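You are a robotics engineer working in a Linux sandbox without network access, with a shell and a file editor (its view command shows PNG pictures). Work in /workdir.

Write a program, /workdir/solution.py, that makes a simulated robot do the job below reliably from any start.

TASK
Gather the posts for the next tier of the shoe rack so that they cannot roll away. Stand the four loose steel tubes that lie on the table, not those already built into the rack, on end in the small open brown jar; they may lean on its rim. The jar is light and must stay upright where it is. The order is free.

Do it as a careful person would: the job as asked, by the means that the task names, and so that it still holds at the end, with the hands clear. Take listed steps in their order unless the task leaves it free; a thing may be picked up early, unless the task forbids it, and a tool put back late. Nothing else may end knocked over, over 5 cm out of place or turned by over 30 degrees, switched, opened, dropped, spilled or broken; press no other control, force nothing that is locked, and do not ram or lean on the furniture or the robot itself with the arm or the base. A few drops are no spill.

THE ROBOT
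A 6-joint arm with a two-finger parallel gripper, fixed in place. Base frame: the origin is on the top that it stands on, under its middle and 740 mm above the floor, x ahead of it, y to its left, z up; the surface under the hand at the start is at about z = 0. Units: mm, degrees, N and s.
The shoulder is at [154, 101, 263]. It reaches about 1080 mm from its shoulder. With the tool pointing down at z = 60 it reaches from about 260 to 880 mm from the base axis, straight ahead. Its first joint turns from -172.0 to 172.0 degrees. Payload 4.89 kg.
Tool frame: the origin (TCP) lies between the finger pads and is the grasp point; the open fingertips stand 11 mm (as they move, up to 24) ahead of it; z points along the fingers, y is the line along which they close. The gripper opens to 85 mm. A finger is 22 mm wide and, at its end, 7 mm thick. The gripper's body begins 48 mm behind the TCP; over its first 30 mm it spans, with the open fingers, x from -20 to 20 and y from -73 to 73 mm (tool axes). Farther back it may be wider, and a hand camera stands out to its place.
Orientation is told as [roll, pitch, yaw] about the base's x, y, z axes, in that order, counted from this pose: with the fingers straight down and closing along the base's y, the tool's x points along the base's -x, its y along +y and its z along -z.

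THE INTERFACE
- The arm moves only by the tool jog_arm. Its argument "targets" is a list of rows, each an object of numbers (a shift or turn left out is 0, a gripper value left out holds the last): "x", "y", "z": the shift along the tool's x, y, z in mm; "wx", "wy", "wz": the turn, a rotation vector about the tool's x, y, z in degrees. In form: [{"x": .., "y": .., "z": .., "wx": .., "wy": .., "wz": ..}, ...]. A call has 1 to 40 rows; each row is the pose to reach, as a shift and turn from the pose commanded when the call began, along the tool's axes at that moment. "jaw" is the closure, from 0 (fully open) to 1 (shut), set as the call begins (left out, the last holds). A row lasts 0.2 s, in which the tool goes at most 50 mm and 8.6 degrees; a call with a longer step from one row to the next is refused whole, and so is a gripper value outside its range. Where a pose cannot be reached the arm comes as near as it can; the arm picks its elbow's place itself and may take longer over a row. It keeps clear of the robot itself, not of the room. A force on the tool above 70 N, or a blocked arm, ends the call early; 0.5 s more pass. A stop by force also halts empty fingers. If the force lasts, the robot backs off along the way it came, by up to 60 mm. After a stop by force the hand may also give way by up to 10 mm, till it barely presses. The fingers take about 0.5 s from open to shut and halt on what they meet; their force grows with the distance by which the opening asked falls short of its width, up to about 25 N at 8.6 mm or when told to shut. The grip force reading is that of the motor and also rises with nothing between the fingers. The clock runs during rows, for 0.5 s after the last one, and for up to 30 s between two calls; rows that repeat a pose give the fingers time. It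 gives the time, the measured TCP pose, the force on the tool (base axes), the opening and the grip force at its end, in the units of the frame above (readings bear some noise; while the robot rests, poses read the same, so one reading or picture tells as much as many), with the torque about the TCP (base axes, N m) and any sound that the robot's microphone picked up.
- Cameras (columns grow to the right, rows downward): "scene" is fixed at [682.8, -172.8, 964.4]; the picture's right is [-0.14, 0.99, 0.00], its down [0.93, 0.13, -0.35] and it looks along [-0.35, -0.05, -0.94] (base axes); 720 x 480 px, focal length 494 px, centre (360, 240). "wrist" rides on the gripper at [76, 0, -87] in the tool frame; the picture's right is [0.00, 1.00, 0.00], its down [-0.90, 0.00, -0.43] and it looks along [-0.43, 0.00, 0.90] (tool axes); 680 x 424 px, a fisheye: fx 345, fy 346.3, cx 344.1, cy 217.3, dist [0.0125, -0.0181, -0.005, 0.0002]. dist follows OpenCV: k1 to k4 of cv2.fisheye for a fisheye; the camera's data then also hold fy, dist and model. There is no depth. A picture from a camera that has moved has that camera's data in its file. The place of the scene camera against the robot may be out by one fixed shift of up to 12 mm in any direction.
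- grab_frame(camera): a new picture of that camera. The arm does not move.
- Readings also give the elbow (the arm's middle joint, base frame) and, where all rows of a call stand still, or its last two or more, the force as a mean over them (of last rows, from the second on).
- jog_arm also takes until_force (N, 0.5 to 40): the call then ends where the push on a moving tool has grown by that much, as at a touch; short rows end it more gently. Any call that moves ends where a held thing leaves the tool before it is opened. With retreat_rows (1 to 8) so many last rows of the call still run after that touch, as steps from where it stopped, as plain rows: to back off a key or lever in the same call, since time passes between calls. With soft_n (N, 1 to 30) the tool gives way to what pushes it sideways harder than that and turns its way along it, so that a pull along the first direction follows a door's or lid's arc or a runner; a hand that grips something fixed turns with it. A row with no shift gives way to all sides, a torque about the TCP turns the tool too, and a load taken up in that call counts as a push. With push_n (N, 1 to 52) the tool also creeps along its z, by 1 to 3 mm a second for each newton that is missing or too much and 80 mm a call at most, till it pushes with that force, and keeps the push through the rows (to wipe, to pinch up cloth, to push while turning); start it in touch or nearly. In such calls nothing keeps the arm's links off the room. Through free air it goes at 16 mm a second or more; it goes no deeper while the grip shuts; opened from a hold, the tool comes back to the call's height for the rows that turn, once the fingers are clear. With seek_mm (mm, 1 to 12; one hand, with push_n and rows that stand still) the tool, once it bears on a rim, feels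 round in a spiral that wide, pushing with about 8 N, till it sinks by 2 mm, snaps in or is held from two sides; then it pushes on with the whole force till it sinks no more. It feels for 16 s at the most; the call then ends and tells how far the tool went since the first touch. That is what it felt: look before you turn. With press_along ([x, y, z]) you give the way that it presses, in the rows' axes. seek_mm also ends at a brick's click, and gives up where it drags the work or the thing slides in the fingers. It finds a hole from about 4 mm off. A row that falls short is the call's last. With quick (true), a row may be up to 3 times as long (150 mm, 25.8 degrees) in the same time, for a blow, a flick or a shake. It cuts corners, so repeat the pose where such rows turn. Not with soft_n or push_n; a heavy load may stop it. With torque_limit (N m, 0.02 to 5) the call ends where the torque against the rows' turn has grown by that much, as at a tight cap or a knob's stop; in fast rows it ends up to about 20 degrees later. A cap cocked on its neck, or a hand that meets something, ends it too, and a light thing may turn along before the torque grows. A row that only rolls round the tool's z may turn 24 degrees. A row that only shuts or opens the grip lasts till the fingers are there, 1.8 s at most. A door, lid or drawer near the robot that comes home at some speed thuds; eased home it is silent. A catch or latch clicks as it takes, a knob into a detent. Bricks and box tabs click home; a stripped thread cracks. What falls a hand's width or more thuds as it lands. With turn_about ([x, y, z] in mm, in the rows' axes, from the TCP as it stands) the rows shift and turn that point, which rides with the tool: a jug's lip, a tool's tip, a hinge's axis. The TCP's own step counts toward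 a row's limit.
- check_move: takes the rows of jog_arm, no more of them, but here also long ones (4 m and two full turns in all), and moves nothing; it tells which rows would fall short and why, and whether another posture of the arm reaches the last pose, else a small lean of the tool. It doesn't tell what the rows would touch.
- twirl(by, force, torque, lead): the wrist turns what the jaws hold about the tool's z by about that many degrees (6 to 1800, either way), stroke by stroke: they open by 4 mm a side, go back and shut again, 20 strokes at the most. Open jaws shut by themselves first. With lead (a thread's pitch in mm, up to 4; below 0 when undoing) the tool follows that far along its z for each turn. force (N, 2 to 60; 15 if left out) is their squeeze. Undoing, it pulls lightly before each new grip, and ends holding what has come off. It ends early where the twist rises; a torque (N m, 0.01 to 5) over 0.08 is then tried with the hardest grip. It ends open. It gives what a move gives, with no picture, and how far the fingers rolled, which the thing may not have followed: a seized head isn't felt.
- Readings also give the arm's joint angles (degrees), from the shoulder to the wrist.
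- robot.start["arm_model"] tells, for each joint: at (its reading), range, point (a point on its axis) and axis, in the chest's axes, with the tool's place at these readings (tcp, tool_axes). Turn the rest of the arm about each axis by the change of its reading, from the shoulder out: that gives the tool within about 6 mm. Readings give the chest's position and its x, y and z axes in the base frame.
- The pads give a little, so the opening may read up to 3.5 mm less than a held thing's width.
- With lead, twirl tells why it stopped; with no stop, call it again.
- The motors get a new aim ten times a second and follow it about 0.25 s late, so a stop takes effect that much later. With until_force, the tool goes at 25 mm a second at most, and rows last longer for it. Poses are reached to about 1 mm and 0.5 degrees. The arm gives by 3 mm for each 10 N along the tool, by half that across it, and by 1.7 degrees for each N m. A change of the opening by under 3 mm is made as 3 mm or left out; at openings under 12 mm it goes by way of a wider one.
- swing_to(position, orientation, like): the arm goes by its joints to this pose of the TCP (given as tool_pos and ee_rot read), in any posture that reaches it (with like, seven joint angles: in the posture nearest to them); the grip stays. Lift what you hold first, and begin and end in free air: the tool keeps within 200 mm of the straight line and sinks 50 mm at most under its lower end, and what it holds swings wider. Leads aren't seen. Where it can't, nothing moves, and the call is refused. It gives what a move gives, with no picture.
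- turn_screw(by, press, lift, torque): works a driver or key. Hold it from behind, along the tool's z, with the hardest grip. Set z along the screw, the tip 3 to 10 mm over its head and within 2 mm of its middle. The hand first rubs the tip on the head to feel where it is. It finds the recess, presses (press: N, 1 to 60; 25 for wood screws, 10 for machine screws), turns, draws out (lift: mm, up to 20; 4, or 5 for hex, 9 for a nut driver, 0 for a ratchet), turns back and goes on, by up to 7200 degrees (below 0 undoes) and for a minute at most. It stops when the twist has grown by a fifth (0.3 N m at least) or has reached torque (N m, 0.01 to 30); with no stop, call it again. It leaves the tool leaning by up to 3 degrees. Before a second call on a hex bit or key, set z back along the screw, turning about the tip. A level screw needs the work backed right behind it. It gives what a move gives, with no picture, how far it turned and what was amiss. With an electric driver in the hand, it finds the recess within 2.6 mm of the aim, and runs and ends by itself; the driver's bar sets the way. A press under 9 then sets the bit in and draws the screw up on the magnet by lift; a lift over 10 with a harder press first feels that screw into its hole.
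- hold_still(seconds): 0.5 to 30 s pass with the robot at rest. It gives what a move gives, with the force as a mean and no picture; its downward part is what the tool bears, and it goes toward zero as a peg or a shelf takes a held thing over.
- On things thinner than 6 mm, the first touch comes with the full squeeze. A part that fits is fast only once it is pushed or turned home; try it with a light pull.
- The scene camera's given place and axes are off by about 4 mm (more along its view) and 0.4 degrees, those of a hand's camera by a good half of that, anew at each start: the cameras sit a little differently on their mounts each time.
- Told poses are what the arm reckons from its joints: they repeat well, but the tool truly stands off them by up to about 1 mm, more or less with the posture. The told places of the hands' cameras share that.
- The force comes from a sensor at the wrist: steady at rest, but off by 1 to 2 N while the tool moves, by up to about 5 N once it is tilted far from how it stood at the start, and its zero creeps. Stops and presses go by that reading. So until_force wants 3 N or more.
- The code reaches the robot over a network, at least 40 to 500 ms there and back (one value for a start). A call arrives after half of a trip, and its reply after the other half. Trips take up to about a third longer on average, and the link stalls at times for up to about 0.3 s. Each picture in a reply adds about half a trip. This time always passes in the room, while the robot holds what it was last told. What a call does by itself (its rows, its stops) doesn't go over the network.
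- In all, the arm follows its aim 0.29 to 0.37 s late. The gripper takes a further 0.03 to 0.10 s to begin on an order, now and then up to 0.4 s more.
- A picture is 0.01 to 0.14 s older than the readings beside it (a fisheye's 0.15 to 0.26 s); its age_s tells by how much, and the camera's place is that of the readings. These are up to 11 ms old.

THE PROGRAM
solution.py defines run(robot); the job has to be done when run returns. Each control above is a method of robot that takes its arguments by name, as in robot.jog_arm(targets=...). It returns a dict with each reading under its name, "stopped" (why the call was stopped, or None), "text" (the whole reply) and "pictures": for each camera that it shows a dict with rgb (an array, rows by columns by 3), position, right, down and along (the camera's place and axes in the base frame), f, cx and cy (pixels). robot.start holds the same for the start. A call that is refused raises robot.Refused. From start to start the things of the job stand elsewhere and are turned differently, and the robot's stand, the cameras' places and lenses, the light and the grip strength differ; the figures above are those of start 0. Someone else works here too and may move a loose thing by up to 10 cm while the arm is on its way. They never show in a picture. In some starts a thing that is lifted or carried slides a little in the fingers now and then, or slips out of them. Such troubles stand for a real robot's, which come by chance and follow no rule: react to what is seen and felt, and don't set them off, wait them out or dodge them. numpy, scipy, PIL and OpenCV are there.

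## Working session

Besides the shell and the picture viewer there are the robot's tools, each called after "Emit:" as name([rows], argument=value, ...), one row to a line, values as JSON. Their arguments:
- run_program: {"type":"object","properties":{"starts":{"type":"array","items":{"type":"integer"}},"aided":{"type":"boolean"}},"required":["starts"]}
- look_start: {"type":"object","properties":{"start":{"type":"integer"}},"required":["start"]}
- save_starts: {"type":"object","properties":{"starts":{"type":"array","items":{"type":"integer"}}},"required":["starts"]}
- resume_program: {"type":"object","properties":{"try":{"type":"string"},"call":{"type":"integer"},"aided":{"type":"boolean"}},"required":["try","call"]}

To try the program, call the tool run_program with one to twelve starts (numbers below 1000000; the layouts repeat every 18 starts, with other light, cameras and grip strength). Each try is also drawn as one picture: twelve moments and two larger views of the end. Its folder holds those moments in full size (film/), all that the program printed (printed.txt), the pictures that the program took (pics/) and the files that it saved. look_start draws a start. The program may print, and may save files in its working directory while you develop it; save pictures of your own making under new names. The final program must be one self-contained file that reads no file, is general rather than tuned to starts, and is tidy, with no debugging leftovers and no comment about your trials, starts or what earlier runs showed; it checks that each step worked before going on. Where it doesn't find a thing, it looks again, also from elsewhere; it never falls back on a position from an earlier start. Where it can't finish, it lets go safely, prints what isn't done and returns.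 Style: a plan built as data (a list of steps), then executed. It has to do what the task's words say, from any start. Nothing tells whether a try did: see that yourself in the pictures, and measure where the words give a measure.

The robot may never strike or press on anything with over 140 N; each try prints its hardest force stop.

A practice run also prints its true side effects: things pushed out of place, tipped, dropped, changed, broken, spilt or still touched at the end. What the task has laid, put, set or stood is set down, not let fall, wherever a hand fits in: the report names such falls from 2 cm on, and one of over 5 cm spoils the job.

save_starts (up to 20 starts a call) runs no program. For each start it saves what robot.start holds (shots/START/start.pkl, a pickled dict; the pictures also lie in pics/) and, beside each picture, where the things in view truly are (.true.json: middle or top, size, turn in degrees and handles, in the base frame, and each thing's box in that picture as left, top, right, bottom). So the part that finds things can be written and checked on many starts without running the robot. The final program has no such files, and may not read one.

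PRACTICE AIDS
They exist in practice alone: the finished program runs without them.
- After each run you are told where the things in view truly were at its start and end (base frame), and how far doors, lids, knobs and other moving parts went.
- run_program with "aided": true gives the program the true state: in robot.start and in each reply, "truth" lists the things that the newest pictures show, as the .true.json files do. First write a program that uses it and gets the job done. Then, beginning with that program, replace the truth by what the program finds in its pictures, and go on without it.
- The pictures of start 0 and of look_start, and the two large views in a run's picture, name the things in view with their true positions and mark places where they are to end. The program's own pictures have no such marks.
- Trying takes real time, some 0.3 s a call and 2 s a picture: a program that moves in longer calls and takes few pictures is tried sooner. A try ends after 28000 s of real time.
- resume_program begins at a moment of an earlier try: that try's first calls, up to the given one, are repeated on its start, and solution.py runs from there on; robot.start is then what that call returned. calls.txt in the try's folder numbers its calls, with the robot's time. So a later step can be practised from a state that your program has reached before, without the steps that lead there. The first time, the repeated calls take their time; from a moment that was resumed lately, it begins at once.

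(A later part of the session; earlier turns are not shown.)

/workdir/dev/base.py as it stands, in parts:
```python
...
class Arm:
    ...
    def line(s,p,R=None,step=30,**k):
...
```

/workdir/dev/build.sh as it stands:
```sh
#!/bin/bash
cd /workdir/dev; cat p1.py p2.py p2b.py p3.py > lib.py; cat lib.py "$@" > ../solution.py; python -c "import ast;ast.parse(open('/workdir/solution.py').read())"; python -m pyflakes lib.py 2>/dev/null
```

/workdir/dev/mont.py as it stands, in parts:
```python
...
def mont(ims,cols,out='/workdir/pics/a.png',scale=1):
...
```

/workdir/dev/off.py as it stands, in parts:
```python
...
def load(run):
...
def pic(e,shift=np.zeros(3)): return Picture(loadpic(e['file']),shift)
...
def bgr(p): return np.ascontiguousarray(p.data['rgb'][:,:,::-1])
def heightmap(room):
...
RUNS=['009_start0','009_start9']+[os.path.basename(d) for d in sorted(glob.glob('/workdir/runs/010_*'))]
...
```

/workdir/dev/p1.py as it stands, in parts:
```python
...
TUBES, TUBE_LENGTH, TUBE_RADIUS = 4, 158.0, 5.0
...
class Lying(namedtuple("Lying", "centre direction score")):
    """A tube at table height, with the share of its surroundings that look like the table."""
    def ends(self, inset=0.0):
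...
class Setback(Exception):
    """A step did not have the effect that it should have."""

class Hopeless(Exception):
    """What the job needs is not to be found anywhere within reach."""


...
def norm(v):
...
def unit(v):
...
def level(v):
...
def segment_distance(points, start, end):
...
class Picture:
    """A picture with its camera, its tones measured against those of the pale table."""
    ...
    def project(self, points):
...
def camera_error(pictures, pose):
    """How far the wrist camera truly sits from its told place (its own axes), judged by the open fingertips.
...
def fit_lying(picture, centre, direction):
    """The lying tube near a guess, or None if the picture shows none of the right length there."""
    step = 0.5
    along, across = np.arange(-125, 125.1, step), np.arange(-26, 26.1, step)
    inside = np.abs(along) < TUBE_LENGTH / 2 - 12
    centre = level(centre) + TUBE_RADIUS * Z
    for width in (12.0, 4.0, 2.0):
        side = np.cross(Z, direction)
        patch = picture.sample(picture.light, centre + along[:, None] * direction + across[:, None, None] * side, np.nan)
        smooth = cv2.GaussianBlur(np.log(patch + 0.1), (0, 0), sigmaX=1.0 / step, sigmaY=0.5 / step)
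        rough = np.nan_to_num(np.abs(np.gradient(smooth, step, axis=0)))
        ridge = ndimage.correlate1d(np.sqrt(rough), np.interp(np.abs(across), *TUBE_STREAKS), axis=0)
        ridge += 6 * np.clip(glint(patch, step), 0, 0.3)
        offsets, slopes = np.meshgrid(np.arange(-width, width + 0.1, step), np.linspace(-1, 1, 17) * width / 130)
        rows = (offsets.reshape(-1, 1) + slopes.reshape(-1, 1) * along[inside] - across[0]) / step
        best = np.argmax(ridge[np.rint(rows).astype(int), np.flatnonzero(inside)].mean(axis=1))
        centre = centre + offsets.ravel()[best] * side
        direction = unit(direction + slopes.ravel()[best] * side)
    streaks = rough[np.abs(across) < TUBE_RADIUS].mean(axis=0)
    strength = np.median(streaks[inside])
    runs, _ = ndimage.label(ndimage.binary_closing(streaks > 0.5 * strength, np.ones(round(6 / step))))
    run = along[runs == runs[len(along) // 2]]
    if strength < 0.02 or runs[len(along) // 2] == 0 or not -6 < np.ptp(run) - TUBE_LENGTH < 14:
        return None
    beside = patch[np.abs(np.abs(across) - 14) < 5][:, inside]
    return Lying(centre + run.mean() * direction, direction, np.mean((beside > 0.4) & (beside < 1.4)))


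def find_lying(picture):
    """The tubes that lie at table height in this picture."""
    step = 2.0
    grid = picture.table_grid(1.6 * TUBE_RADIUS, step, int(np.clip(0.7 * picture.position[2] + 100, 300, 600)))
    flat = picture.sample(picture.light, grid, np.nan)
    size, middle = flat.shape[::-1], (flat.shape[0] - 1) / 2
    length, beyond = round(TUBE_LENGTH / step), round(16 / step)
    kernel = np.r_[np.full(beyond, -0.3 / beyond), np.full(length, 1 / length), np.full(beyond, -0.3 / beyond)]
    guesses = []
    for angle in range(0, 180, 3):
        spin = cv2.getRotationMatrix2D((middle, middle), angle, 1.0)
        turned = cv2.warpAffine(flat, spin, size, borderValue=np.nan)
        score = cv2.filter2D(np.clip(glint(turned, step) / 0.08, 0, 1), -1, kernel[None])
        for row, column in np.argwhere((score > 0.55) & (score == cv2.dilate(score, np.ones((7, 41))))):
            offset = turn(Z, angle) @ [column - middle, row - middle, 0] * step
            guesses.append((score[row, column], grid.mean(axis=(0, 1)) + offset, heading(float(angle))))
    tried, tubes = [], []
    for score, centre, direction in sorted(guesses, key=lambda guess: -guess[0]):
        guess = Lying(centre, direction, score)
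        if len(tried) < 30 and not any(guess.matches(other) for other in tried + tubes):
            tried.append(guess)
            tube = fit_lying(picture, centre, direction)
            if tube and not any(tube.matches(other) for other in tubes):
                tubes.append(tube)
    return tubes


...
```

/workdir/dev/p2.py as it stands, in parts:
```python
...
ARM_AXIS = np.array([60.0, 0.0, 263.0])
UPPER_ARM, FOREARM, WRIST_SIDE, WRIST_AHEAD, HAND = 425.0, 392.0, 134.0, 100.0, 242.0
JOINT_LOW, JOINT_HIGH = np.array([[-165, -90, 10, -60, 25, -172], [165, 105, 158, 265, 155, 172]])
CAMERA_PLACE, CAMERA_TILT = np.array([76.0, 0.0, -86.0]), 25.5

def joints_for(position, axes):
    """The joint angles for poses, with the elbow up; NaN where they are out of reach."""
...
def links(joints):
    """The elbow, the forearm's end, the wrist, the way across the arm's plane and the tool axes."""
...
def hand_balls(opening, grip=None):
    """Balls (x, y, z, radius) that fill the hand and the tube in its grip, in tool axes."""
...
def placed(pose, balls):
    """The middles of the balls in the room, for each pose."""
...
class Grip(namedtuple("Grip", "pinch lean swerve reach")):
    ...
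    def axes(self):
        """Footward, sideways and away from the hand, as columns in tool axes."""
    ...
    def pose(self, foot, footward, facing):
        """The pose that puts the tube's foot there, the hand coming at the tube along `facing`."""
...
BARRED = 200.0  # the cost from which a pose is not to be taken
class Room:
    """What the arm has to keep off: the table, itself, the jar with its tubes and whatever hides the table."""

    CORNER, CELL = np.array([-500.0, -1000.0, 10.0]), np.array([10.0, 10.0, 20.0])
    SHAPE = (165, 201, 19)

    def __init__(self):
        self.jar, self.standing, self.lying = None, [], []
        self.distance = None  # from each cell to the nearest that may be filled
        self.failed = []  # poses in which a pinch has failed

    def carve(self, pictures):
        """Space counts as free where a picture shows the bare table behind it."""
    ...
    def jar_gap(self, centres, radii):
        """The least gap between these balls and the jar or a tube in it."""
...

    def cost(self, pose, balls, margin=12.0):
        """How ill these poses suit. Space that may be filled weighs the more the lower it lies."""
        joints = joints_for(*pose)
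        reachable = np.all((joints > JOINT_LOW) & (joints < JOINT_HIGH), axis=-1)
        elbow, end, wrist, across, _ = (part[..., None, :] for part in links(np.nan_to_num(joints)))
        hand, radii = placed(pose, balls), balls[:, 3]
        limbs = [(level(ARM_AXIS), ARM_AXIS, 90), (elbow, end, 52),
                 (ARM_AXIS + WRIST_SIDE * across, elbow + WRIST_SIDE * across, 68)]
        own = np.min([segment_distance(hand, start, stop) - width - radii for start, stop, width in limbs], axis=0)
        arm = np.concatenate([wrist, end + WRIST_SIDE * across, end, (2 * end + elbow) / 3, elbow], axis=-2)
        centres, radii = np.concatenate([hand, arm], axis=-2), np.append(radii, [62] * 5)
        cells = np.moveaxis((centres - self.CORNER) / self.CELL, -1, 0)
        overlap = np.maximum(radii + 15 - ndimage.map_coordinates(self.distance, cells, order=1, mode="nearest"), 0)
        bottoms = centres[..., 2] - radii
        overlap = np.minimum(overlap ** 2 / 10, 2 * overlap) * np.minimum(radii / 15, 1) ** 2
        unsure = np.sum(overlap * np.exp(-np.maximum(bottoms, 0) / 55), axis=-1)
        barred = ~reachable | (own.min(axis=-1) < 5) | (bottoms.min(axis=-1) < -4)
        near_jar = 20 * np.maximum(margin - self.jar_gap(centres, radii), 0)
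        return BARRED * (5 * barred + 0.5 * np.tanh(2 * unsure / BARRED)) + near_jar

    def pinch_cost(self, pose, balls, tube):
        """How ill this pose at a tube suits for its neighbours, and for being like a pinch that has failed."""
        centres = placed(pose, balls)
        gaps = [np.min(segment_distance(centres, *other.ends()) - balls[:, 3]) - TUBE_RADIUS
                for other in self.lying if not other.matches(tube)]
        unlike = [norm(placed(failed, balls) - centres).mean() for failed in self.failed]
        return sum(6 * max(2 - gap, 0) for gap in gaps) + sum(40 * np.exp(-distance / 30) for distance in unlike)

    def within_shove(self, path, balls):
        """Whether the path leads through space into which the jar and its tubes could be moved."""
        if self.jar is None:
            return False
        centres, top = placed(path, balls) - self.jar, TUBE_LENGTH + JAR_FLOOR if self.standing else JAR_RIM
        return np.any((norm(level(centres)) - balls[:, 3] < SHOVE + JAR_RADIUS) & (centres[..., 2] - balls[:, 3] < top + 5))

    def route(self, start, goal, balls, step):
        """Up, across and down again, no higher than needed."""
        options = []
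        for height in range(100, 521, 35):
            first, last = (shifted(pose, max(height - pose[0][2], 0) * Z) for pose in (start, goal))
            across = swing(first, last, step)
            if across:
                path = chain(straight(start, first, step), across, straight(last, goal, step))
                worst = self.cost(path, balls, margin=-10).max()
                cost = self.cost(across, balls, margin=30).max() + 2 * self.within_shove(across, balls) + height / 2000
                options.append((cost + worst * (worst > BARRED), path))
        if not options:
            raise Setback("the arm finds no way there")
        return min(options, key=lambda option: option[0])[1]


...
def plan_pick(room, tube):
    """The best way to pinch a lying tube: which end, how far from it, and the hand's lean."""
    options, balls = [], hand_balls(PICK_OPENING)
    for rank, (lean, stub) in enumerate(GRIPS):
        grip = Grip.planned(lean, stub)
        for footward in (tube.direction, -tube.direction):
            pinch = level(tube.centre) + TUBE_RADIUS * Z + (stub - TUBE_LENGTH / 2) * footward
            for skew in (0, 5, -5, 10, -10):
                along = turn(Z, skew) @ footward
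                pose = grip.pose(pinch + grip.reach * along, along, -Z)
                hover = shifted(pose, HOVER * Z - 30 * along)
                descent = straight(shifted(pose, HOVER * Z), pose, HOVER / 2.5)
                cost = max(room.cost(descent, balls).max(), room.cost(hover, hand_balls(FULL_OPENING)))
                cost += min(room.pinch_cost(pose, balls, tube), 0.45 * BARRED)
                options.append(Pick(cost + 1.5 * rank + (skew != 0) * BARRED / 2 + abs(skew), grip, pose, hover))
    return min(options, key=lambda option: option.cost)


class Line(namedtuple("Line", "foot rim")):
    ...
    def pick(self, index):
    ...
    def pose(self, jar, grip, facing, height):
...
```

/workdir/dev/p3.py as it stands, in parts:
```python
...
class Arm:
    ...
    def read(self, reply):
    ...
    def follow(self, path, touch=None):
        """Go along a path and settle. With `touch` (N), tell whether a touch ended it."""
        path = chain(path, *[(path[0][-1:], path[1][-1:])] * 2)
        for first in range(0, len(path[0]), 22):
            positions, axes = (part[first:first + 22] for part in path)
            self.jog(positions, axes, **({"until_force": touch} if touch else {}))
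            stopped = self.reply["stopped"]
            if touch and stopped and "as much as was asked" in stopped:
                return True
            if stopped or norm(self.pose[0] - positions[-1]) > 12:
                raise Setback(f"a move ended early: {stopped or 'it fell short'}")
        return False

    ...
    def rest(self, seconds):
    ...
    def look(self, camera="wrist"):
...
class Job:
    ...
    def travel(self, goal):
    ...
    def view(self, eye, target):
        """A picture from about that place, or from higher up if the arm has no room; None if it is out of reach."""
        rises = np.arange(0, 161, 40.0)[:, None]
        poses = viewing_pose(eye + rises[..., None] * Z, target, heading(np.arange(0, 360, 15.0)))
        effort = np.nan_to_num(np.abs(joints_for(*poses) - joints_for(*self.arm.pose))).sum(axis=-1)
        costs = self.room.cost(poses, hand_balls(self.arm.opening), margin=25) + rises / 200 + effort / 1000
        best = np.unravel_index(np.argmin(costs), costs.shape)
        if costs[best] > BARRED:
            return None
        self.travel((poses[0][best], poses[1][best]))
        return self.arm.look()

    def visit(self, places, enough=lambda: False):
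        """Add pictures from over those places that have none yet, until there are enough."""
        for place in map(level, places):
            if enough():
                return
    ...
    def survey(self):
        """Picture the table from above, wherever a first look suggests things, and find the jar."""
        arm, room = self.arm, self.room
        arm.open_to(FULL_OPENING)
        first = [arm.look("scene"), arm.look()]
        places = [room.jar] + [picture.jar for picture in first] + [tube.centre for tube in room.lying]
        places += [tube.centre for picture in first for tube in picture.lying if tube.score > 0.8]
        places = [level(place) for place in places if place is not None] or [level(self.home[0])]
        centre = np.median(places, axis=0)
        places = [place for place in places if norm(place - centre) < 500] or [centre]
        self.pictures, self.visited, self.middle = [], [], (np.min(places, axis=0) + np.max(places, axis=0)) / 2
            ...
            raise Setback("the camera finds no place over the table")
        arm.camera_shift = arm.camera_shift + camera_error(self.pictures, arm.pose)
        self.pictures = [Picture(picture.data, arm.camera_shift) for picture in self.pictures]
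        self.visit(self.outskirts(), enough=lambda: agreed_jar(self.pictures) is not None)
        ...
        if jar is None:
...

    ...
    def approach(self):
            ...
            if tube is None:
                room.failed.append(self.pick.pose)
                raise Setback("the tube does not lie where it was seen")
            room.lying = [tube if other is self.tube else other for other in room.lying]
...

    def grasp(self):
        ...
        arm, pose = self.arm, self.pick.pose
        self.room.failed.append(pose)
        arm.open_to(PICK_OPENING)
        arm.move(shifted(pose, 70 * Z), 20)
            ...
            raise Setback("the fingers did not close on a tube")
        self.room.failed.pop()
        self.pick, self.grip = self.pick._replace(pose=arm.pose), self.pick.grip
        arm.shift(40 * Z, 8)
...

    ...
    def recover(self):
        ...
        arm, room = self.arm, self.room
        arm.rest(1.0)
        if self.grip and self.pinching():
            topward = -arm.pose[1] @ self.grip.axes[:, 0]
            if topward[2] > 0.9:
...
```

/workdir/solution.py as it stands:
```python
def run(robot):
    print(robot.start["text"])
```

Emit:
resume_program(try="011_start109", call=158)

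```text
start 109: the program ran to its end; ended at 383 s after 0 calls; force stops 0; side effects: none; picture: runs/012_start109/film.png
truly, at the start (base frame, mm): loose steel tube middle [390.0, 319.0, 5.0], turned 0.0 degrees; brown jar middle [420.0, 46.0, 40.0], turned 70.0 degrees; loose steel tube middle [450.0, 319.0, 5.0], turned 0.0 degrees; loose steel tube middle [510.0, 319.0, 5.0], turned 0.0 degrees; loose steel tube middle [600.0, 129.0, 5.0], turned 0.0 degrees; flask cup middle [865.0, 208.0, 232.0], turned 20.0 degrees; phone middle [620.0, 297.0, 50.0], turned -40.0 degrees; mate cup middle [767.0, 208.0, 49.0], turned 0.0 degrees
truly, at the end (base frame, mm): loose steel tube middle [418.0, 43.0, 80.0], turned 142.0 degrees; brown jar middle [420.0, 46.0, 40.0], turned 70.0 degrees; loose steel tube middle [408.0, 39.0, 81.0], turned -32.0 degrees; loose steel tube middle [510.0, 319.0, 5.0], turned 0.0 degrees; loose steel tube middle [416.0, 33.0, 80.0], turned -31.0 degrees; inner tier steel tube middle [-2.0, 217.0, 211.0], turned -74.0 degrees; panel sleeve middle [-6.0, 216.0, 211.0], turned -74.0 degrees; inner tier side panel middle [-6.0, 216.0, 110.0], its own corners [[-60.0, 200.0, 18.0], [48.0, 232.0, 18.0], [48.0, 232.0, 202.0], [-60.0, 200.0, 202.0]], 5% lying open; rack shelf middle [24.0, 436.0, 110.0], turned -74.0 degrees; flat side panel middle [281.0, 265.0, 0.0], its own corners [[223.0, 158.0, 0.0], [335.0, 157.0, 0.0], [339.0, 371.0, 0.0], [227.0, 373.0, 0.0]], 100% lying open; flat side panel middle [289.0, 326.0, 1.0], its own corners [[227.0, 222.0, 1.0], [338.0, 215.0, 1.0], [351.0, 430.0, 0.0], [240.0, 437.0, 0.0]], 100% lying open; panel sleeve middle [-6.0, 216.0, 8.0], turned -74.0 degrees; middle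 tier steel tube middle [-167.0, 169.0, 211.0], turned -74.0 degrees; panel sleeve middle [-171.0, 168.0, 211.0], turned -74.0 degrees; rack shelf middle [-141.0, 388.0, 110.0], turned -74.0 degrees; middle tier side panel middle [-171.0, 168.0, 110.0], its own corners [[-225.0, 152.0, 18.0], [-117.0, 184.0, 18.0], [-117.0, 184.0, 202.0], [-225.0, 152.0, 202.0]], 6% lying open
truly, parts that move: carton lid turns from 0 (shut) to 170 (open) degrees: -0 at the start, -0 to -0 on the way, -0 at the end; drill chuck turns from 0 (shut) to 360 (open) degrees: -0 at the start, -0 to -0 on the way, -0 at the end; clutch ring turns from -80 (shut) to 80 (open) degrees: -0 at the start, -0 to -0 on the way, -0 at the end
time: 382.4
tool_pos: [191.0, 270.3, 342.8]
ee_rot: [-7.9, 29.1, 101.1]
contact_force: [0.0, -2.1, 3.5]
wrist_torque: [0.48, 0.08, 0.07]
opening: 85.3
gripper_force: 0.0
joint angles: [58.4, -15.7, 0.0, 119.1, 86.7, 115.4, -41.0]
elbow: [-6.1, -94.2, 671.8]
out of reach, approached as far as the arm can: row 6 (row 6: the arm would meet the robot's body; short by 20.0 mm and 1.0 degrees)
joints allow a turn about the tool's z of: [210.0, -130.0]
chest position: [-0.1, -0.0, 263.0]
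chest axes: [[1.0, 0.0, 0.0], [0.0, 1.0, 0.0], [0.0, 0.0, 1.0]]
```

```bash
cd /workdir/dev; ./build.sh log.py; ls ../runs/012_start109/film | head -20; cat > t21.py <<'EOF'
from off import *
q=np.array([58.4,-15.7,119.1,86.7,115.4,-41.0]); elbow,end,wrist,across,axes=links(q); print(elbow,end,wrist,wrist+HAND*axes[:,2],axes[:,2])
b=hand_balls(85); H=placed((wrist+HAND*axes[:,2],axes),b)
for n,(s,e,w) in dict(base=(level(ARM_AXIS), ARM_AXIS, 90),fore=(elbow,end,52),upper=(ARM_AXIS + WRIST_SIDE * across, elbow + WRIST_SIDE * across, 68)).items():
    d=segment_distance(H,s,e)-w-b[:,3]; print(n,d.min(),b[d.argmin()],H[d.argmin()])
import pickle
s=pickle.load(open('/workdir/shots/1/start.pkl','rb')); print(s.keys()); print(s['arm_model']); print(s['text'][:600])
EOF
python t21.py
```

```text
00_0s.png
01_20s.png
02_42s.png
03_77s.png
04_98s.png
05_124s.png
06_150s.png
07_180s.png
08_214s.png
09_269s.png
10_322s.png
11_383s.png
[ -0.3 -98.  672.1] [199.5 226.8 581.3] [135.6 378.6 552.6] [191.1 270.7 343.2] [ 0.2 -0.4 -0.9]
base 180.6086728275053 [ 7.5 46.2  7.5  3.7] [149.8 249.1 334.7]
fore 39.16584124279595 [  83.    0. -101.   22.] [181.9 244.6 470.9]
upper 206.27349419104115 [  7.   55.5 -40.   16. ] [129.9 268.3 374.4]
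dict_keys(['stopped', 'text', 'time', 'tool_pos', 'ee_rot', 'contact_force', 'wrist_torque', 'opening', 'gripper_force', 'joint angles', 'elbow', 'chest position', 'chest axes', 'pictures', 'arm_model'])
{'at': [22.69, -2.39, 0.0, 114.64, 112.12, 89.89, 22.7], 'range': [[-170.0, 170.0], [-95.0, 112.0], [0.0, 0.0], [2.0, 164.0], [-66.0, 273.0], [-170.0, 170.0], [-175.0, 175.0]], 'point': [[60.0, 0.0, 0.0], [6.8, 127.3, 0.0], [6.8, 127.3, 0.0], [41.0, -0.4, 424.7], [375.7, 139.6, 276.2], [326.7, 256.7, 276.2], [418.7, 295.4, 176.0]], 'axis': [[0.0, 0.0, 1.0], [-0.3857, 0.9226, 0.0], [0.0, 0.0, 0.0], [-0.3857, 0.9226, 0.0], [0.3857, -0.9226, 0.0], [-0.9226, -0.3857, 0.0023], [-0.0028, 0.0009, -1.0]], 'slides': [False, False, False, False, False, False, False], 'tcp': [418.3, 295.5, 34.0], 'tool_axes': [[-1.0, 0.0002, 0.0028], [0.0002, 1.0, 0.0009], [-0.0028, 0.0009, -1.0]]}
time: 0.0
tool_pos: [418.4, 295.6, 296.9]
ee_rot: [0.1, 0.2, 0.0]
contact_force: [0.0, 0.0, 0.0]
wrist_torque: [0.0, 0.0, 0.0]
opening: 85.2
gripper_force: 0.0
joint angles: [22.7, -2.4, 0.0, 114.6, 112.1, 89.9, 22.7]
elbow: [41.0, -0.2, 687.8]
chest position: [-0.1, 0.0, 263.1]
chest axes: [[1.0, 0.0, 0.0], [0.0, 1.0, 0.0], [0.0, 0.0, 1.0]]
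```

View /workdir/runs/012_start109/film.png

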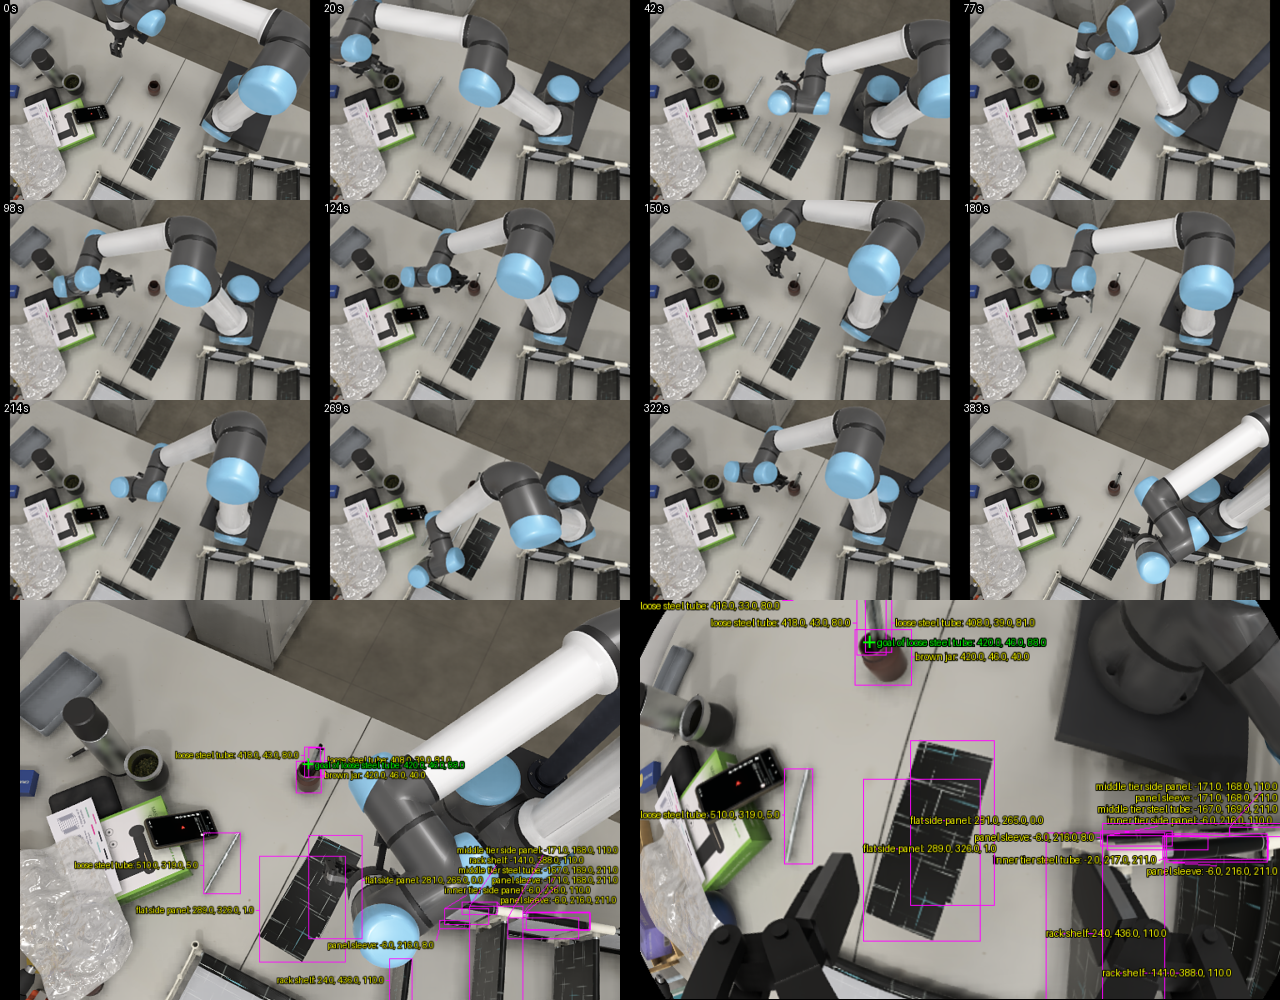

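```bash
cd /workdir/dev; cat > t21.py <<'EOF'
from off import *
R=[]
for run in RUNS+[os.path.basename(d) for d in sorted(glob.glob('/workdir/runs/011_*'))]:
    for e in pickle.load(open(f'/workdir/runs/{run}/log.pkl','rb')):
        q=joints_for(*e['pose']); elbow,end,wrist,across,axes=links(q); b=hand_balls(e['opening']); H=placed(e['pose'],b)
        r=[]
        for s,t,w in [(level(ARM_AXIS), ARM_AXIS, 90),(elbow,end,52),(ARM_AXIS + WRIST_SIDE * across, elbow + WRIST_SIDE * across, 68),(end,end+WRIST_SIDE*across,52)]:
            r.append((segment_distance(H,s,t)-w-b[:,3]).min())
        R.append((r,q,run,e['step']))
for k in range(4):
    print(k)
    for r,q,run,st in sorted(R,key=lambda x:x[0][k])[:6]: print('  ',np.array(r),q,run,st)
EOF
python t21.py
```

```text
0
   [81.  84.6 82.5 21.7] [-74.5 -36.1 142.1 100.4  89.2 -29.6] 011_start110 inspect
   [81.6 84.5 83.4 21.7] [-74.2 -35.9 142.  100.8  89.5 -29.4] 011_start110 inspect
   [82.  84.6 83.9 21.7] [-74.5 -35.6 141.8 100.2  89.3 -29.8] 011_start110 inspect
   [82.1 84.5 84.1 21.7] [-74.3 -35.7 141.8 100.4  89.4 -29.5] 011_start110 inspect
   [82.5 53.5 88.3 20.5] [-47.3 -40.8 150.1 118.2 108.6 -62.1] 011_start110 count
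   [ 93.8  10.  147.3  10. ] [-14.  -14.5 146.3 119.9 135.2 -67.3] 011_start110 count
1
   [395.6   8.2 372.4   8.2] [-43.9  21.4 104.7 118.5 129.9 -50.4] 011_start108 count
   [364.2   9.3 359.8   9.2] [-19.9  20.  107.2 106.1 153.1 113.2] 010_start8 carry
   [ 93.8  10.  147.3  10. ] [-14.  -14.5 146.3 119.9 135.2 -67.3] 011_start110 count
   [228.3  10.7 263.   10.7] [-50.3   0.6 132.7 131.5 130.3 -58.6] 011_start111 count
   [180.   11.8 218.3  11.8] [ 21.4  -5.8 139.5 132.9 130.9 -62.2] 011_start109 count
   [195.5  12.6 227.6  12.6] [ 19.1  -5.1 135.5 125.5 127.5 -48.3] 011_start109 count
2
   [81.  84.6 82.5 21.7] [-74.5 -36.1 142.1 100.4  89.2 -29.6] 011_start110 inspect
   [81.6 84.5 83.4 21.7] [-74.2 -35.9 142.  100.8  89.5 -29.4] 011_start110 inspect
   [82.  84.6 83.9 21.7] [-74.5 -35.6 141.8 100.2  89.3 -29.8] 011_start110 inspect
   [82.1 84.5 84.1 21.7] [-74.3 -35.7 141.8 100.4  89.4 -29.5] 011_start110 inspect
   [82.5 53.5 88.3 20.5] [-47.3 -40.8 150.1 118.2 108.6 -62.1] 011_start110 count
   [153.4 105.1  95.9  21.7] [-91.3 -30.5 147.9 108.8  55.9  35.9] 010_start12 inspect
3
   [395.6   8.2 372.4   8.2] [-43.9  21.4 104.7 118.5 129.9 -50.4] 011_start108 count
   [364.2   9.3 359.8   9.2] [-19.9  20.  107.2 106.1 153.1 113.2] 010_start8 carry
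   [ 93.8  10.  147.3  10. ] [-14.  -14.5 146.3 119.9 135.2 -67.3] 011_start110 count
   [228.3  10.7 263.   10.7] [-50.3   0.6 132.7 131.5 130.3 -58.6] 011_start111 count
   [355.5  14.8 348.1  11.4] [-26.3  27.7 116.4 136.6 155.   98.5] 010_start8 gauge
   [359.2  14.8 329.6  11.6] [-34.1  29.2 119.6 157.2 153.8  80.6] 010_start8 insert
```

```bash
cd /workdir/dev; cat > t22.py <<'EOF'
from off import *
ims=[]
for n in [1,2,5,7,9,10,13,16,19]:
    s=pickle.load(open(f'/workdir/shots/{n}/start.pkl','rb')); p=Picture(s['pictures']['scene']); im=bgr(p)
    for x,c in ((0,(0,255,0)),(-100,(0,255,255)),(-200,(0,0,255))):
        for q in p.project(np.array([[x,0,z] for z in range(0,900,100)],float)): cv2.circle(im,tuple(map(int,q)),3,c,-1)
    cv2.putText(im,str(n),(10,30),0,1,(0,255,255),2); ims.append(im)
mont(ims,3,scale=.6)
EOF
python t22.py
```

```text
(no output)
```

View /workdir/pics/a.png

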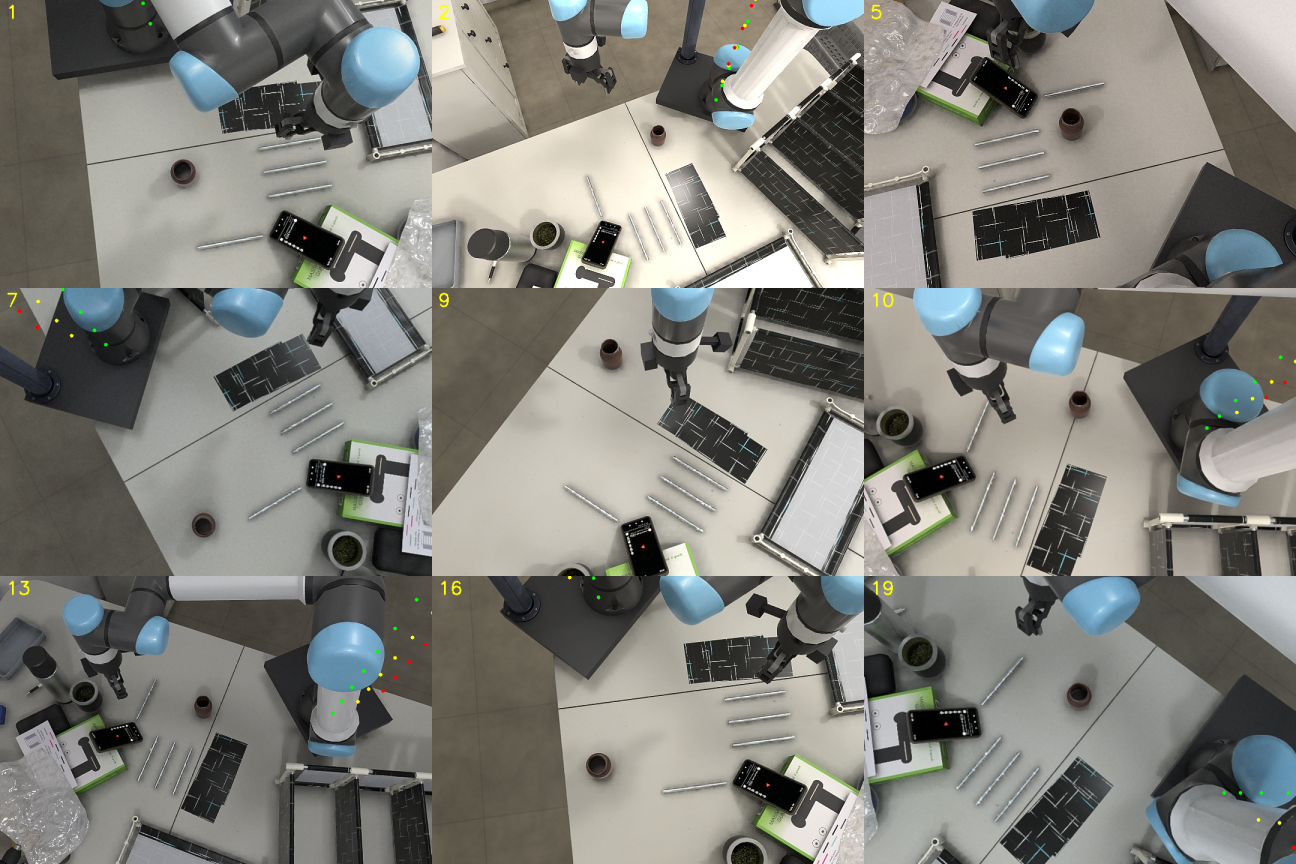

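```bash
cd /workdir/dev; cat > t23.py <<'EOF'
from off import *
ims=[]
for n,(u,v) in {2:(427,97),7:(70,158),10:(580,98),16:(155,52)}.items():
    s=pickle.load(open(f'/workdir/shots/{n}/start.pkl','rb')); p=Picture(s['pictures']['scene']); d=p.data
    ray=np.array([(u-d['cx'])/d['f'],(v-d['cy'])/d['f'],1])@p.axes
    print(n,[p.position+ray*(z-p.position[2])/ray[2] for z in (20,40)])
    im=bgr(p)
    for q in p.project(np.array([[-40,-200,z] for z in range(30,1200,100)],float)): cv2.circle(im,tuple(map(int,q)),3,(0,255,0),-1)
    ims.append(im)
mont(ims,2,scale=.7)
EOF
python t23.py
```

```text
2 [array([-148.9, -173.2,   20. ]), array([-131.1, -170.2,   40. ])]
7 [array([-127.3, -152. ,   20. ]), array([-116.7, -154.8,   40. ])]
10 [array([-140.2, -199.8,   20. ]), array([-127.8, -193.1,   40. ])]
16 [array([-130.9, -146.2,   20. ]), array([-119.6, -150.1,   40. ])]
```

View /workdir/pics/a.png

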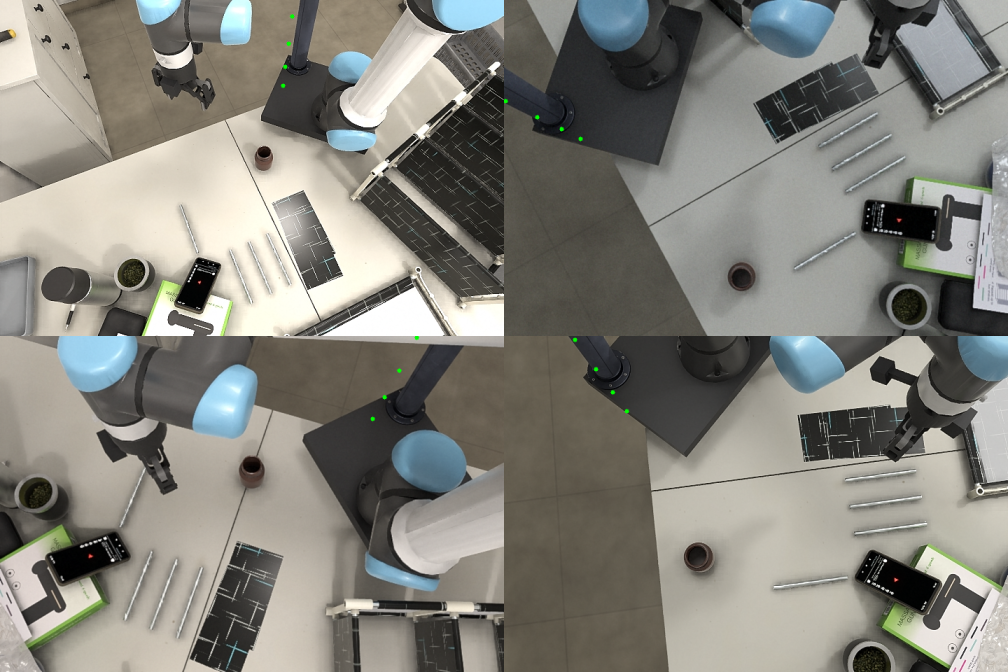

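```bash
cd /workdir/dev; cat > t23.py <<'EOF'
from off import *
for n,pts in {7:[(155,163),(29,130),(202,12)],10:[(303,438-336),(372,541-336)],16:[(688-504,456-336),(585-504,375-336)]}.items():
    s=pickle.load(open(f'/workdir/shots/{n}/start.pkl','rb')); p=Picture(s['pictures']['scene']); d=p.data
    for u,v in pts:
        ray=np.array([(u/.7-d['cx'])/d['f'],(v/.7-d['cy'])/d['f'],1])@p.axes
        print(n,p.position+ray*(100-p.position[2])/ray[2])
ims=[]
for run,k in (('011_start108',3),('011_start111',2),('011_start110',0),('011_start109',2)):
    L=load(run); a=[e for e in L if e['step']=='approach' and e['n']==k][-1]; S=[e for e in L if e['step']=='survey' and e['time']<60][2:]
    PS=[pic(e,a['shift']) for e in S]; room=Room(); room.jar=a['jar']; room.standing=[Standing(*s) for s in a['standing']]
    room.lying=[Lying(*t) for t in [e for e in L if e['step']=='approach'][0]['lying']]; room.carve(PS); room.lying=[Lying(*t) for t in a['lying']]
    t=min(room.lying,key=lambda t:norm(level(t.centre-a['pose'][0]-60*unit(level(a['pose'][1][:,2]))))); pk=plan_pick(room,t); print(run,pk.cost,pk.grip.lean)
    h=cv2.resize(heightmap(room),None,fx=8,fy=8,interpolation=cv2.INTER_NEAREST)
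    P=lambda q:(int((q[1]+1005)*.8),int((q[0]+505)*.8))
    for o in room.lying: cv2.line(h,*[P(q) for q in o.ends()],(0,0,0),4)
    b=hand_balls(28)
    for q,r in zip(placed(pk.pose,b),b[:,3]): cv2.circle(h,P(q),int(r*.8),(255,0,255),1)
    c=P(t.centre); ims.append(h[c[1]-240:c[1]+240,c[0]-300:c[0]+300])
mont(ims,2)
EOF
python t23.py
```

```text
7 [ 163.8 -213.3  100. ]
7 [-112.4 -213.9  100. ]
7 [168.1 132.7 100. ]
10 [ 159.1 -207.6  100. ]
10 [147.   61.8 100. ]
16 [ 154.2 -208.9  100. ]
16 [-128.2 -200.9  100. ]
011_start108 96.98222405402352 45.0
011_start111 96.12855971202832 45.0
011_start110 87.89016110750345 35.0
011_start109 89.22046092456095 35.0
```

View /workdir/pics/a.png

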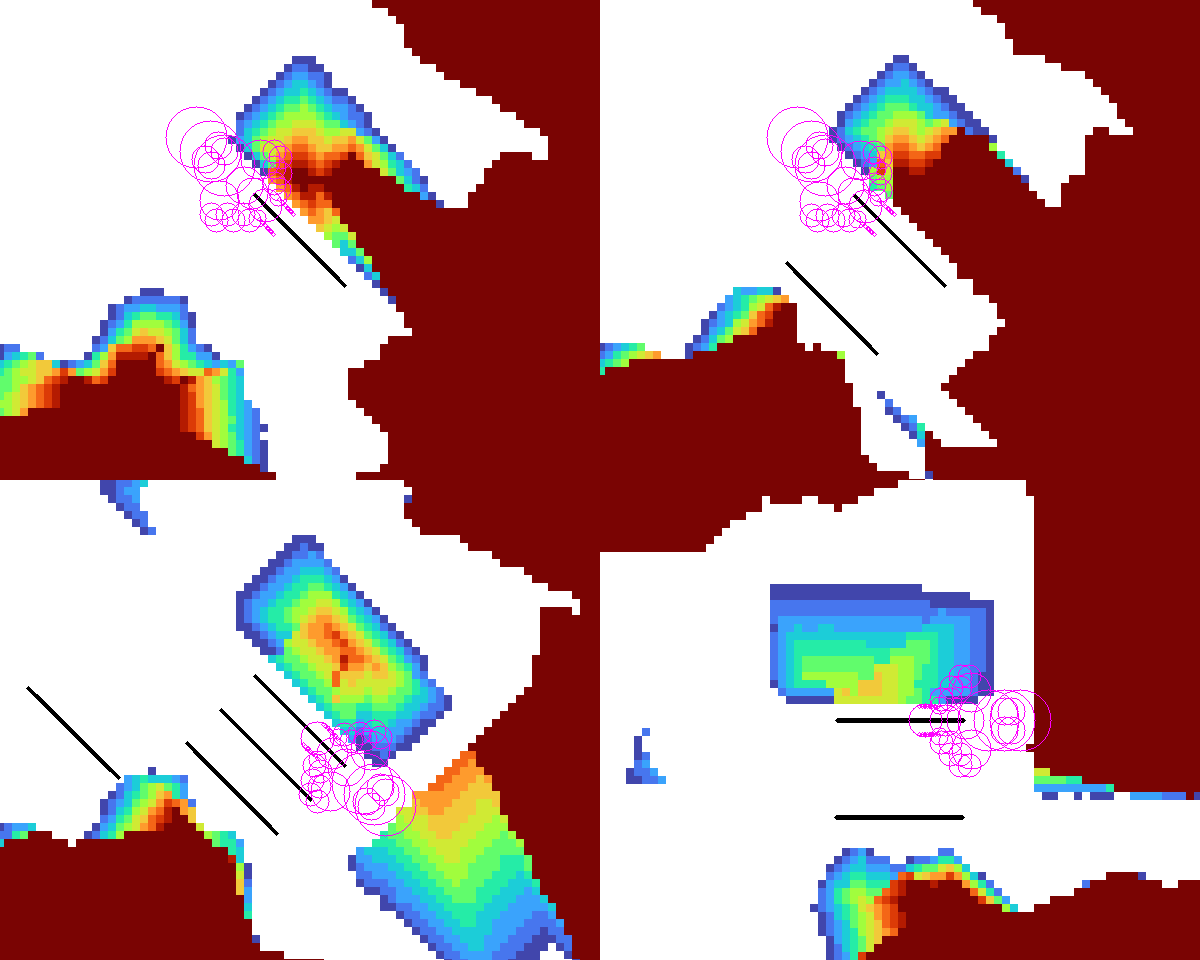

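```bash
cd /workdir/dev; python - <<'EOF'
s=open('p1.py').read()
old=s[s.index("    runs, _ = ndimage.label(ndimage.binary_closing"):s.index("def find_lying")]
new='''    beside = patch[np.abs(np.abs(across) - 14) < 5][:, inside]
    for share in (0.5, 0.35, 0.25):
        runs, _ = ndimage.label(ndimage.binary_closing(streaks > share * strength, np.ones(round(6 / step))))
        run = along[runs == runs[len(along) // 2]]
        if strength > 0.02 and runs[len(along) // 2] and -6 < np.ptp(run) - TUBE_LENGTH < 14:
            return Lying(centre + run.mean() * direction, direction, np.mean((beside > 0.4) & (beside < 1.4)))
    return None


'''
s=s.replace(old,new)
s=s.replace('''class Hopeless(Exception):''','''class OutOfReach(Setback):
    """The arm cannot take a pose."""


class Hopeless(Exception):''')
open('p1.py','w').write(s)

s=open('p2.py').read()
s=s.replace('''CAMERA_PLACE, CAMERA_TILT''','''PLINTH, POST, POST_RADIUS = np.array([[-130.0, -212.0, 0.0], [165.0, 135.0, 100.0]]), np.array([-80.0, -165.0, 0.0]), 42.0
CAMERA_PLACE, CAMERA_TILT''',1)
old=s[s.index("    def cost(self, pose, balls"):s.index("    def pinch_cost")]
new='''    def cost(self, pose, balls, margin=12.0):
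        """How ill these poses suit. Space that may be filled weighs the more the lower it lies."""
        joints = joints_for(*pose)
        reachable = np.all((joints > JOINT_LOW) & (joints < JOINT_HIGH), axis=-1)
        elbow, end, wrist, across, _ = (part[..., None, :] for part in links(np.nan_to_num(joints)))
        hand, radii, side = placed(pose, balls), balls[:, 3], WRIST_SIDE * across
        limbs = [(level(ARM_AXIS), ARM_AXIS, 90), (ARM_AXIS + side, elbow + side, 68), (elbow, end, 52)]
        own = np.min([segment_distance(hand, start, stop) - width - radii for start, stop, width in limbs], axis=(0, -1))
        arm = np.concatenate([wrist, end + side, elbow + side, *np.linspace(end, elbow, 6)], axis=-2)
        centres, radii = np.concatenate([hand, arm], axis=-2), np.append(radii, [62] * arm.shape[-2])
        stand = np.minimum(norm(centres - np.clip(centres, *PLINTH)) - 10, norm(level(centres) - POST) - POST_RADIUS)
        bottoms = centres[..., 2] - radii
        barred = ~reachable | (np.minimum(own, (stand - radii).min(axis=-1)) < 5) | (bottoms.min(axis=-1) < -4)
        cells = np.moveaxis((centres - self.CORNER) / self.CELL, -1, 0)
        overlap = np.maximum(radii + 15 - ndimage.map_coordinates(self.distance, cells, order=1, mode="nearest"), 0)
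        overlap = np.minimum(overlap ** 2 / 10, 2 * overlap) * np.minimum(radii / 15, 1) ** 2
        unsure = np.sum(overlap * np.exp(-np.maximum(bottoms, 0) / 55), axis=-1)
        near_jar = 20 * np.maximum(margin - self.jar_gap(centres, radii), 0)
        tried = sum(20 * np.exp(-norm(hand - placed(failed, balls)).mean(axis=-1) / 40) for failed in self.failed)
        return BARRED * (5 * barred + 0.5 * np.tanh(2 * unsure / BARRED)) + near_jar + tried

'''
s=s.replace(old,new)
old=s[s.index("    def pinch_cost"):s.index("    def within_shove")]
new='''    def neighbour_cost(self, pose, balls, tube):
        """How far the hand, pinching this tube, would come in the way of the other lying ones."""
        gaps = [np.min(segment_distance(placed(pose, balls), *other.ends()) - balls[:, 3]) - TUBE_RADIUS
                for other in self.lying if other is not tube]
        return min(sum(6 * max(2 - gap, 0) for gap in gaps), 0.45 * BARRED)

'''
s=s.replace(old,new)
s=s.replace("cost += min(room.pinch_cost(pose, balls, tube), 0.45 * BARRED)","cost += room.neighbour_cost(pose, balls, tube)")
s=s.replace("# poses in which a pinch has failed","# poses in which a step has failed")
s=s.replace('raise Setback("the arm finds no way there")','raise OutOfReach("the arm finds no way there")')
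s=s.replace('"""What the arm has to keep off: the table, itself, the jar','"""What the arm has to keep off: the table, itself and its stand, the jar')
open('p2.py','w').write(s)

s=open('p3.py').read()
s=s.replace('''            if stopped or norm(self.pose[0] - positions[-1]) > 12:
                raise Setback(f"a move ended early: {stopped or 'it fell short'}")
''','''            if stopped:
                raise Setback(f"a move was stopped: {stopped}")
            if norm(self.pose[0] - positions[-1]) > 12:
                raise OutOfReach("a move fell short")
''')
s=s.replace('''        self.travel((poses[0][best], poses[1][best]))
        return self.arm.look()
''','''        try:
            self.travel((poses[0][best], poses[1][best]))
        except OutOfReach:
            self.room.failed.append(self.arm.pose)
            return None
        return self.arm.look()
''')
s=s.replace('''                room.failed.append(self.pick.pose)
''','').replace('''        self.room.failed.append(pose)
''','').replace('''        self.room.failed.pop()
''','')
s=s.replace('''        arm.rest(1.0)
''','''        arm.rest(1.0)
        room.failed.append(arm.pose)
''')
s=s.replace('''        arm.camera_shift = arm.camera_shift + camera_error(self.pictures, arm.pose)
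''','''        arm.camera_shift = arm.camera_shift + camera_error(self.pictures + [arm.look()], arm.pose)
''')
open('p3.py','w').write(s)
EOF
./build.sh log.py; python t19.py; cat > t20.py <<'EOF'
from off import *
L=load('011_start109')
e=[e for e in L if e['step']=='approach'][3]; p=pic(e,e['shift']); t=Lying(*e['lying'][0]); print(fit_lying(p,t.centre,t.direction))
room=Room(); room.carve([p]); 
for q in ([58.4,-15.7,119.1,86.7,115.4,-41.0],[59.,10.9,96.1,82.7,115.4,-39.8],[15.2,-31.9,129.6,90.7,108.8,-58.],[-91.3,-30.5,147.9,108.8,55.9,35.9]):
    *_,w,_,ax=links(np.array(q)); print(room.cost((w+HAND*ax[:,2],ax),hand_balls(85)))
n=0;m=0
for run in RUNS+[os.path.basename(d) for d in sorted(glob.glob('/workdir/runs/011_*'))]:
    for e in pickle.load(open(f'/workdir/runs/{run}/log.pkl','rb')):
        m+=1
        if room.cost(e['pose'],hand_balls(e['opening']))>500: print(run,e['step'],joints_for(*e['pose']))
print(m)
EOF
python t20.py
```

```text
009_start0 jar[ 1.6 -0.2] 7/8 [1.00 e2] [1.00 e0] [1.00 e1] [1.00 e1] FALSE[0.59 [545.  48.]] full:[2, 2, 1, 0, 0, 1] 6s
009_start9 jar[-1.1 -2.3] 4/7 [1.00 e2] [1.00 e2] [1.00 e3] [1.00 e2] full:[] 5s
010_start11 jar[ 0.5 -0.6] 8/8 [1.00 e1] [1.00 e1] [1.00 e0] [1.00 e1] FALSE[0.56 [352. 371.]] full:[1, 1, 0, 1, 2, 1] 6s
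010_start12 jar[-0.8 -0.2] 8/8 [1.00 e1] [1.00 e1] [1.00 e2] [1.00 e1] FALSE[0.54 [542.  46.]] full:[2, 1, 1, 1, None, 1] 7s
010_start14 jar[-1.  -0.2] 4/8 [1.00 e1] [1.00 e3] [1.00 e2] [1.00 e3] FALSE[0.55 [ 83. 696.]] full:[2, 1, 0, 0, 0, 0] 7s
010_start17 jar[-0.8 -2.2] 5/8 [1.00 e3] [1.00 e2] [1.00 e2] [1.00 e3] FALSE[0.53 [511.  82.]] full:[1, 1, 1, 2, 1, 1] 5s
010_start23 jar[-1.6 -0.2] 9/9 [1.00 e1] [1.00 e1] [1.00 e2] [1.00 e1] full:[0, 1, 0, None, 0, 0] 7s
010_start27 jar[ 0.4 -1.6] 4/7 [1.00 e3] [1.00 e2] [1.00 e1] [1.00 e2] FALSE[0.58 [ 88. 690.]] full:[None, None, 1, 1, 0, 0] 5s
010_start6 jar[ 0.6 -0.4] 7/7 [1.00 e1] [1.00 e2] [1.00 e1] [1.00 e1] full:[2, 1, 0, 1, 3, 1] 6s
010_start8 jar[ 0.9 -1.7] 6/7 [1.00 e1] [1.00 e1] [1.00 e1] [1.00 e2] full:[1, 0, 0, 0, 0, 0] 5s
Lying(centre=array([510. , 317.4,   5. ]), direction=array([0., 1., 0.]), score=1.0)
1000.0
0.0
0.0
6.824588294101855
010_start27 inspect [ 38.8 -19.4 149.6 156.8  94.4 139.7]
010_start27 inspect [ 39.3 -19.1 149.1 156.1  95.  139.9]
010_start27 inspect [ 38.9 -19.5 149.1 155.9  94.4 139.6]
011_start109 survey [ 38.9 -17.5 122.9  95.  115.2 -46.5]
011_start109 survey [ 58.5 -15.8 119.2  86.7 115.4 -40.9]
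011_start109 survey [ 58.5 -15.8 119.2  86.7 115.4 -40.9]
742
```

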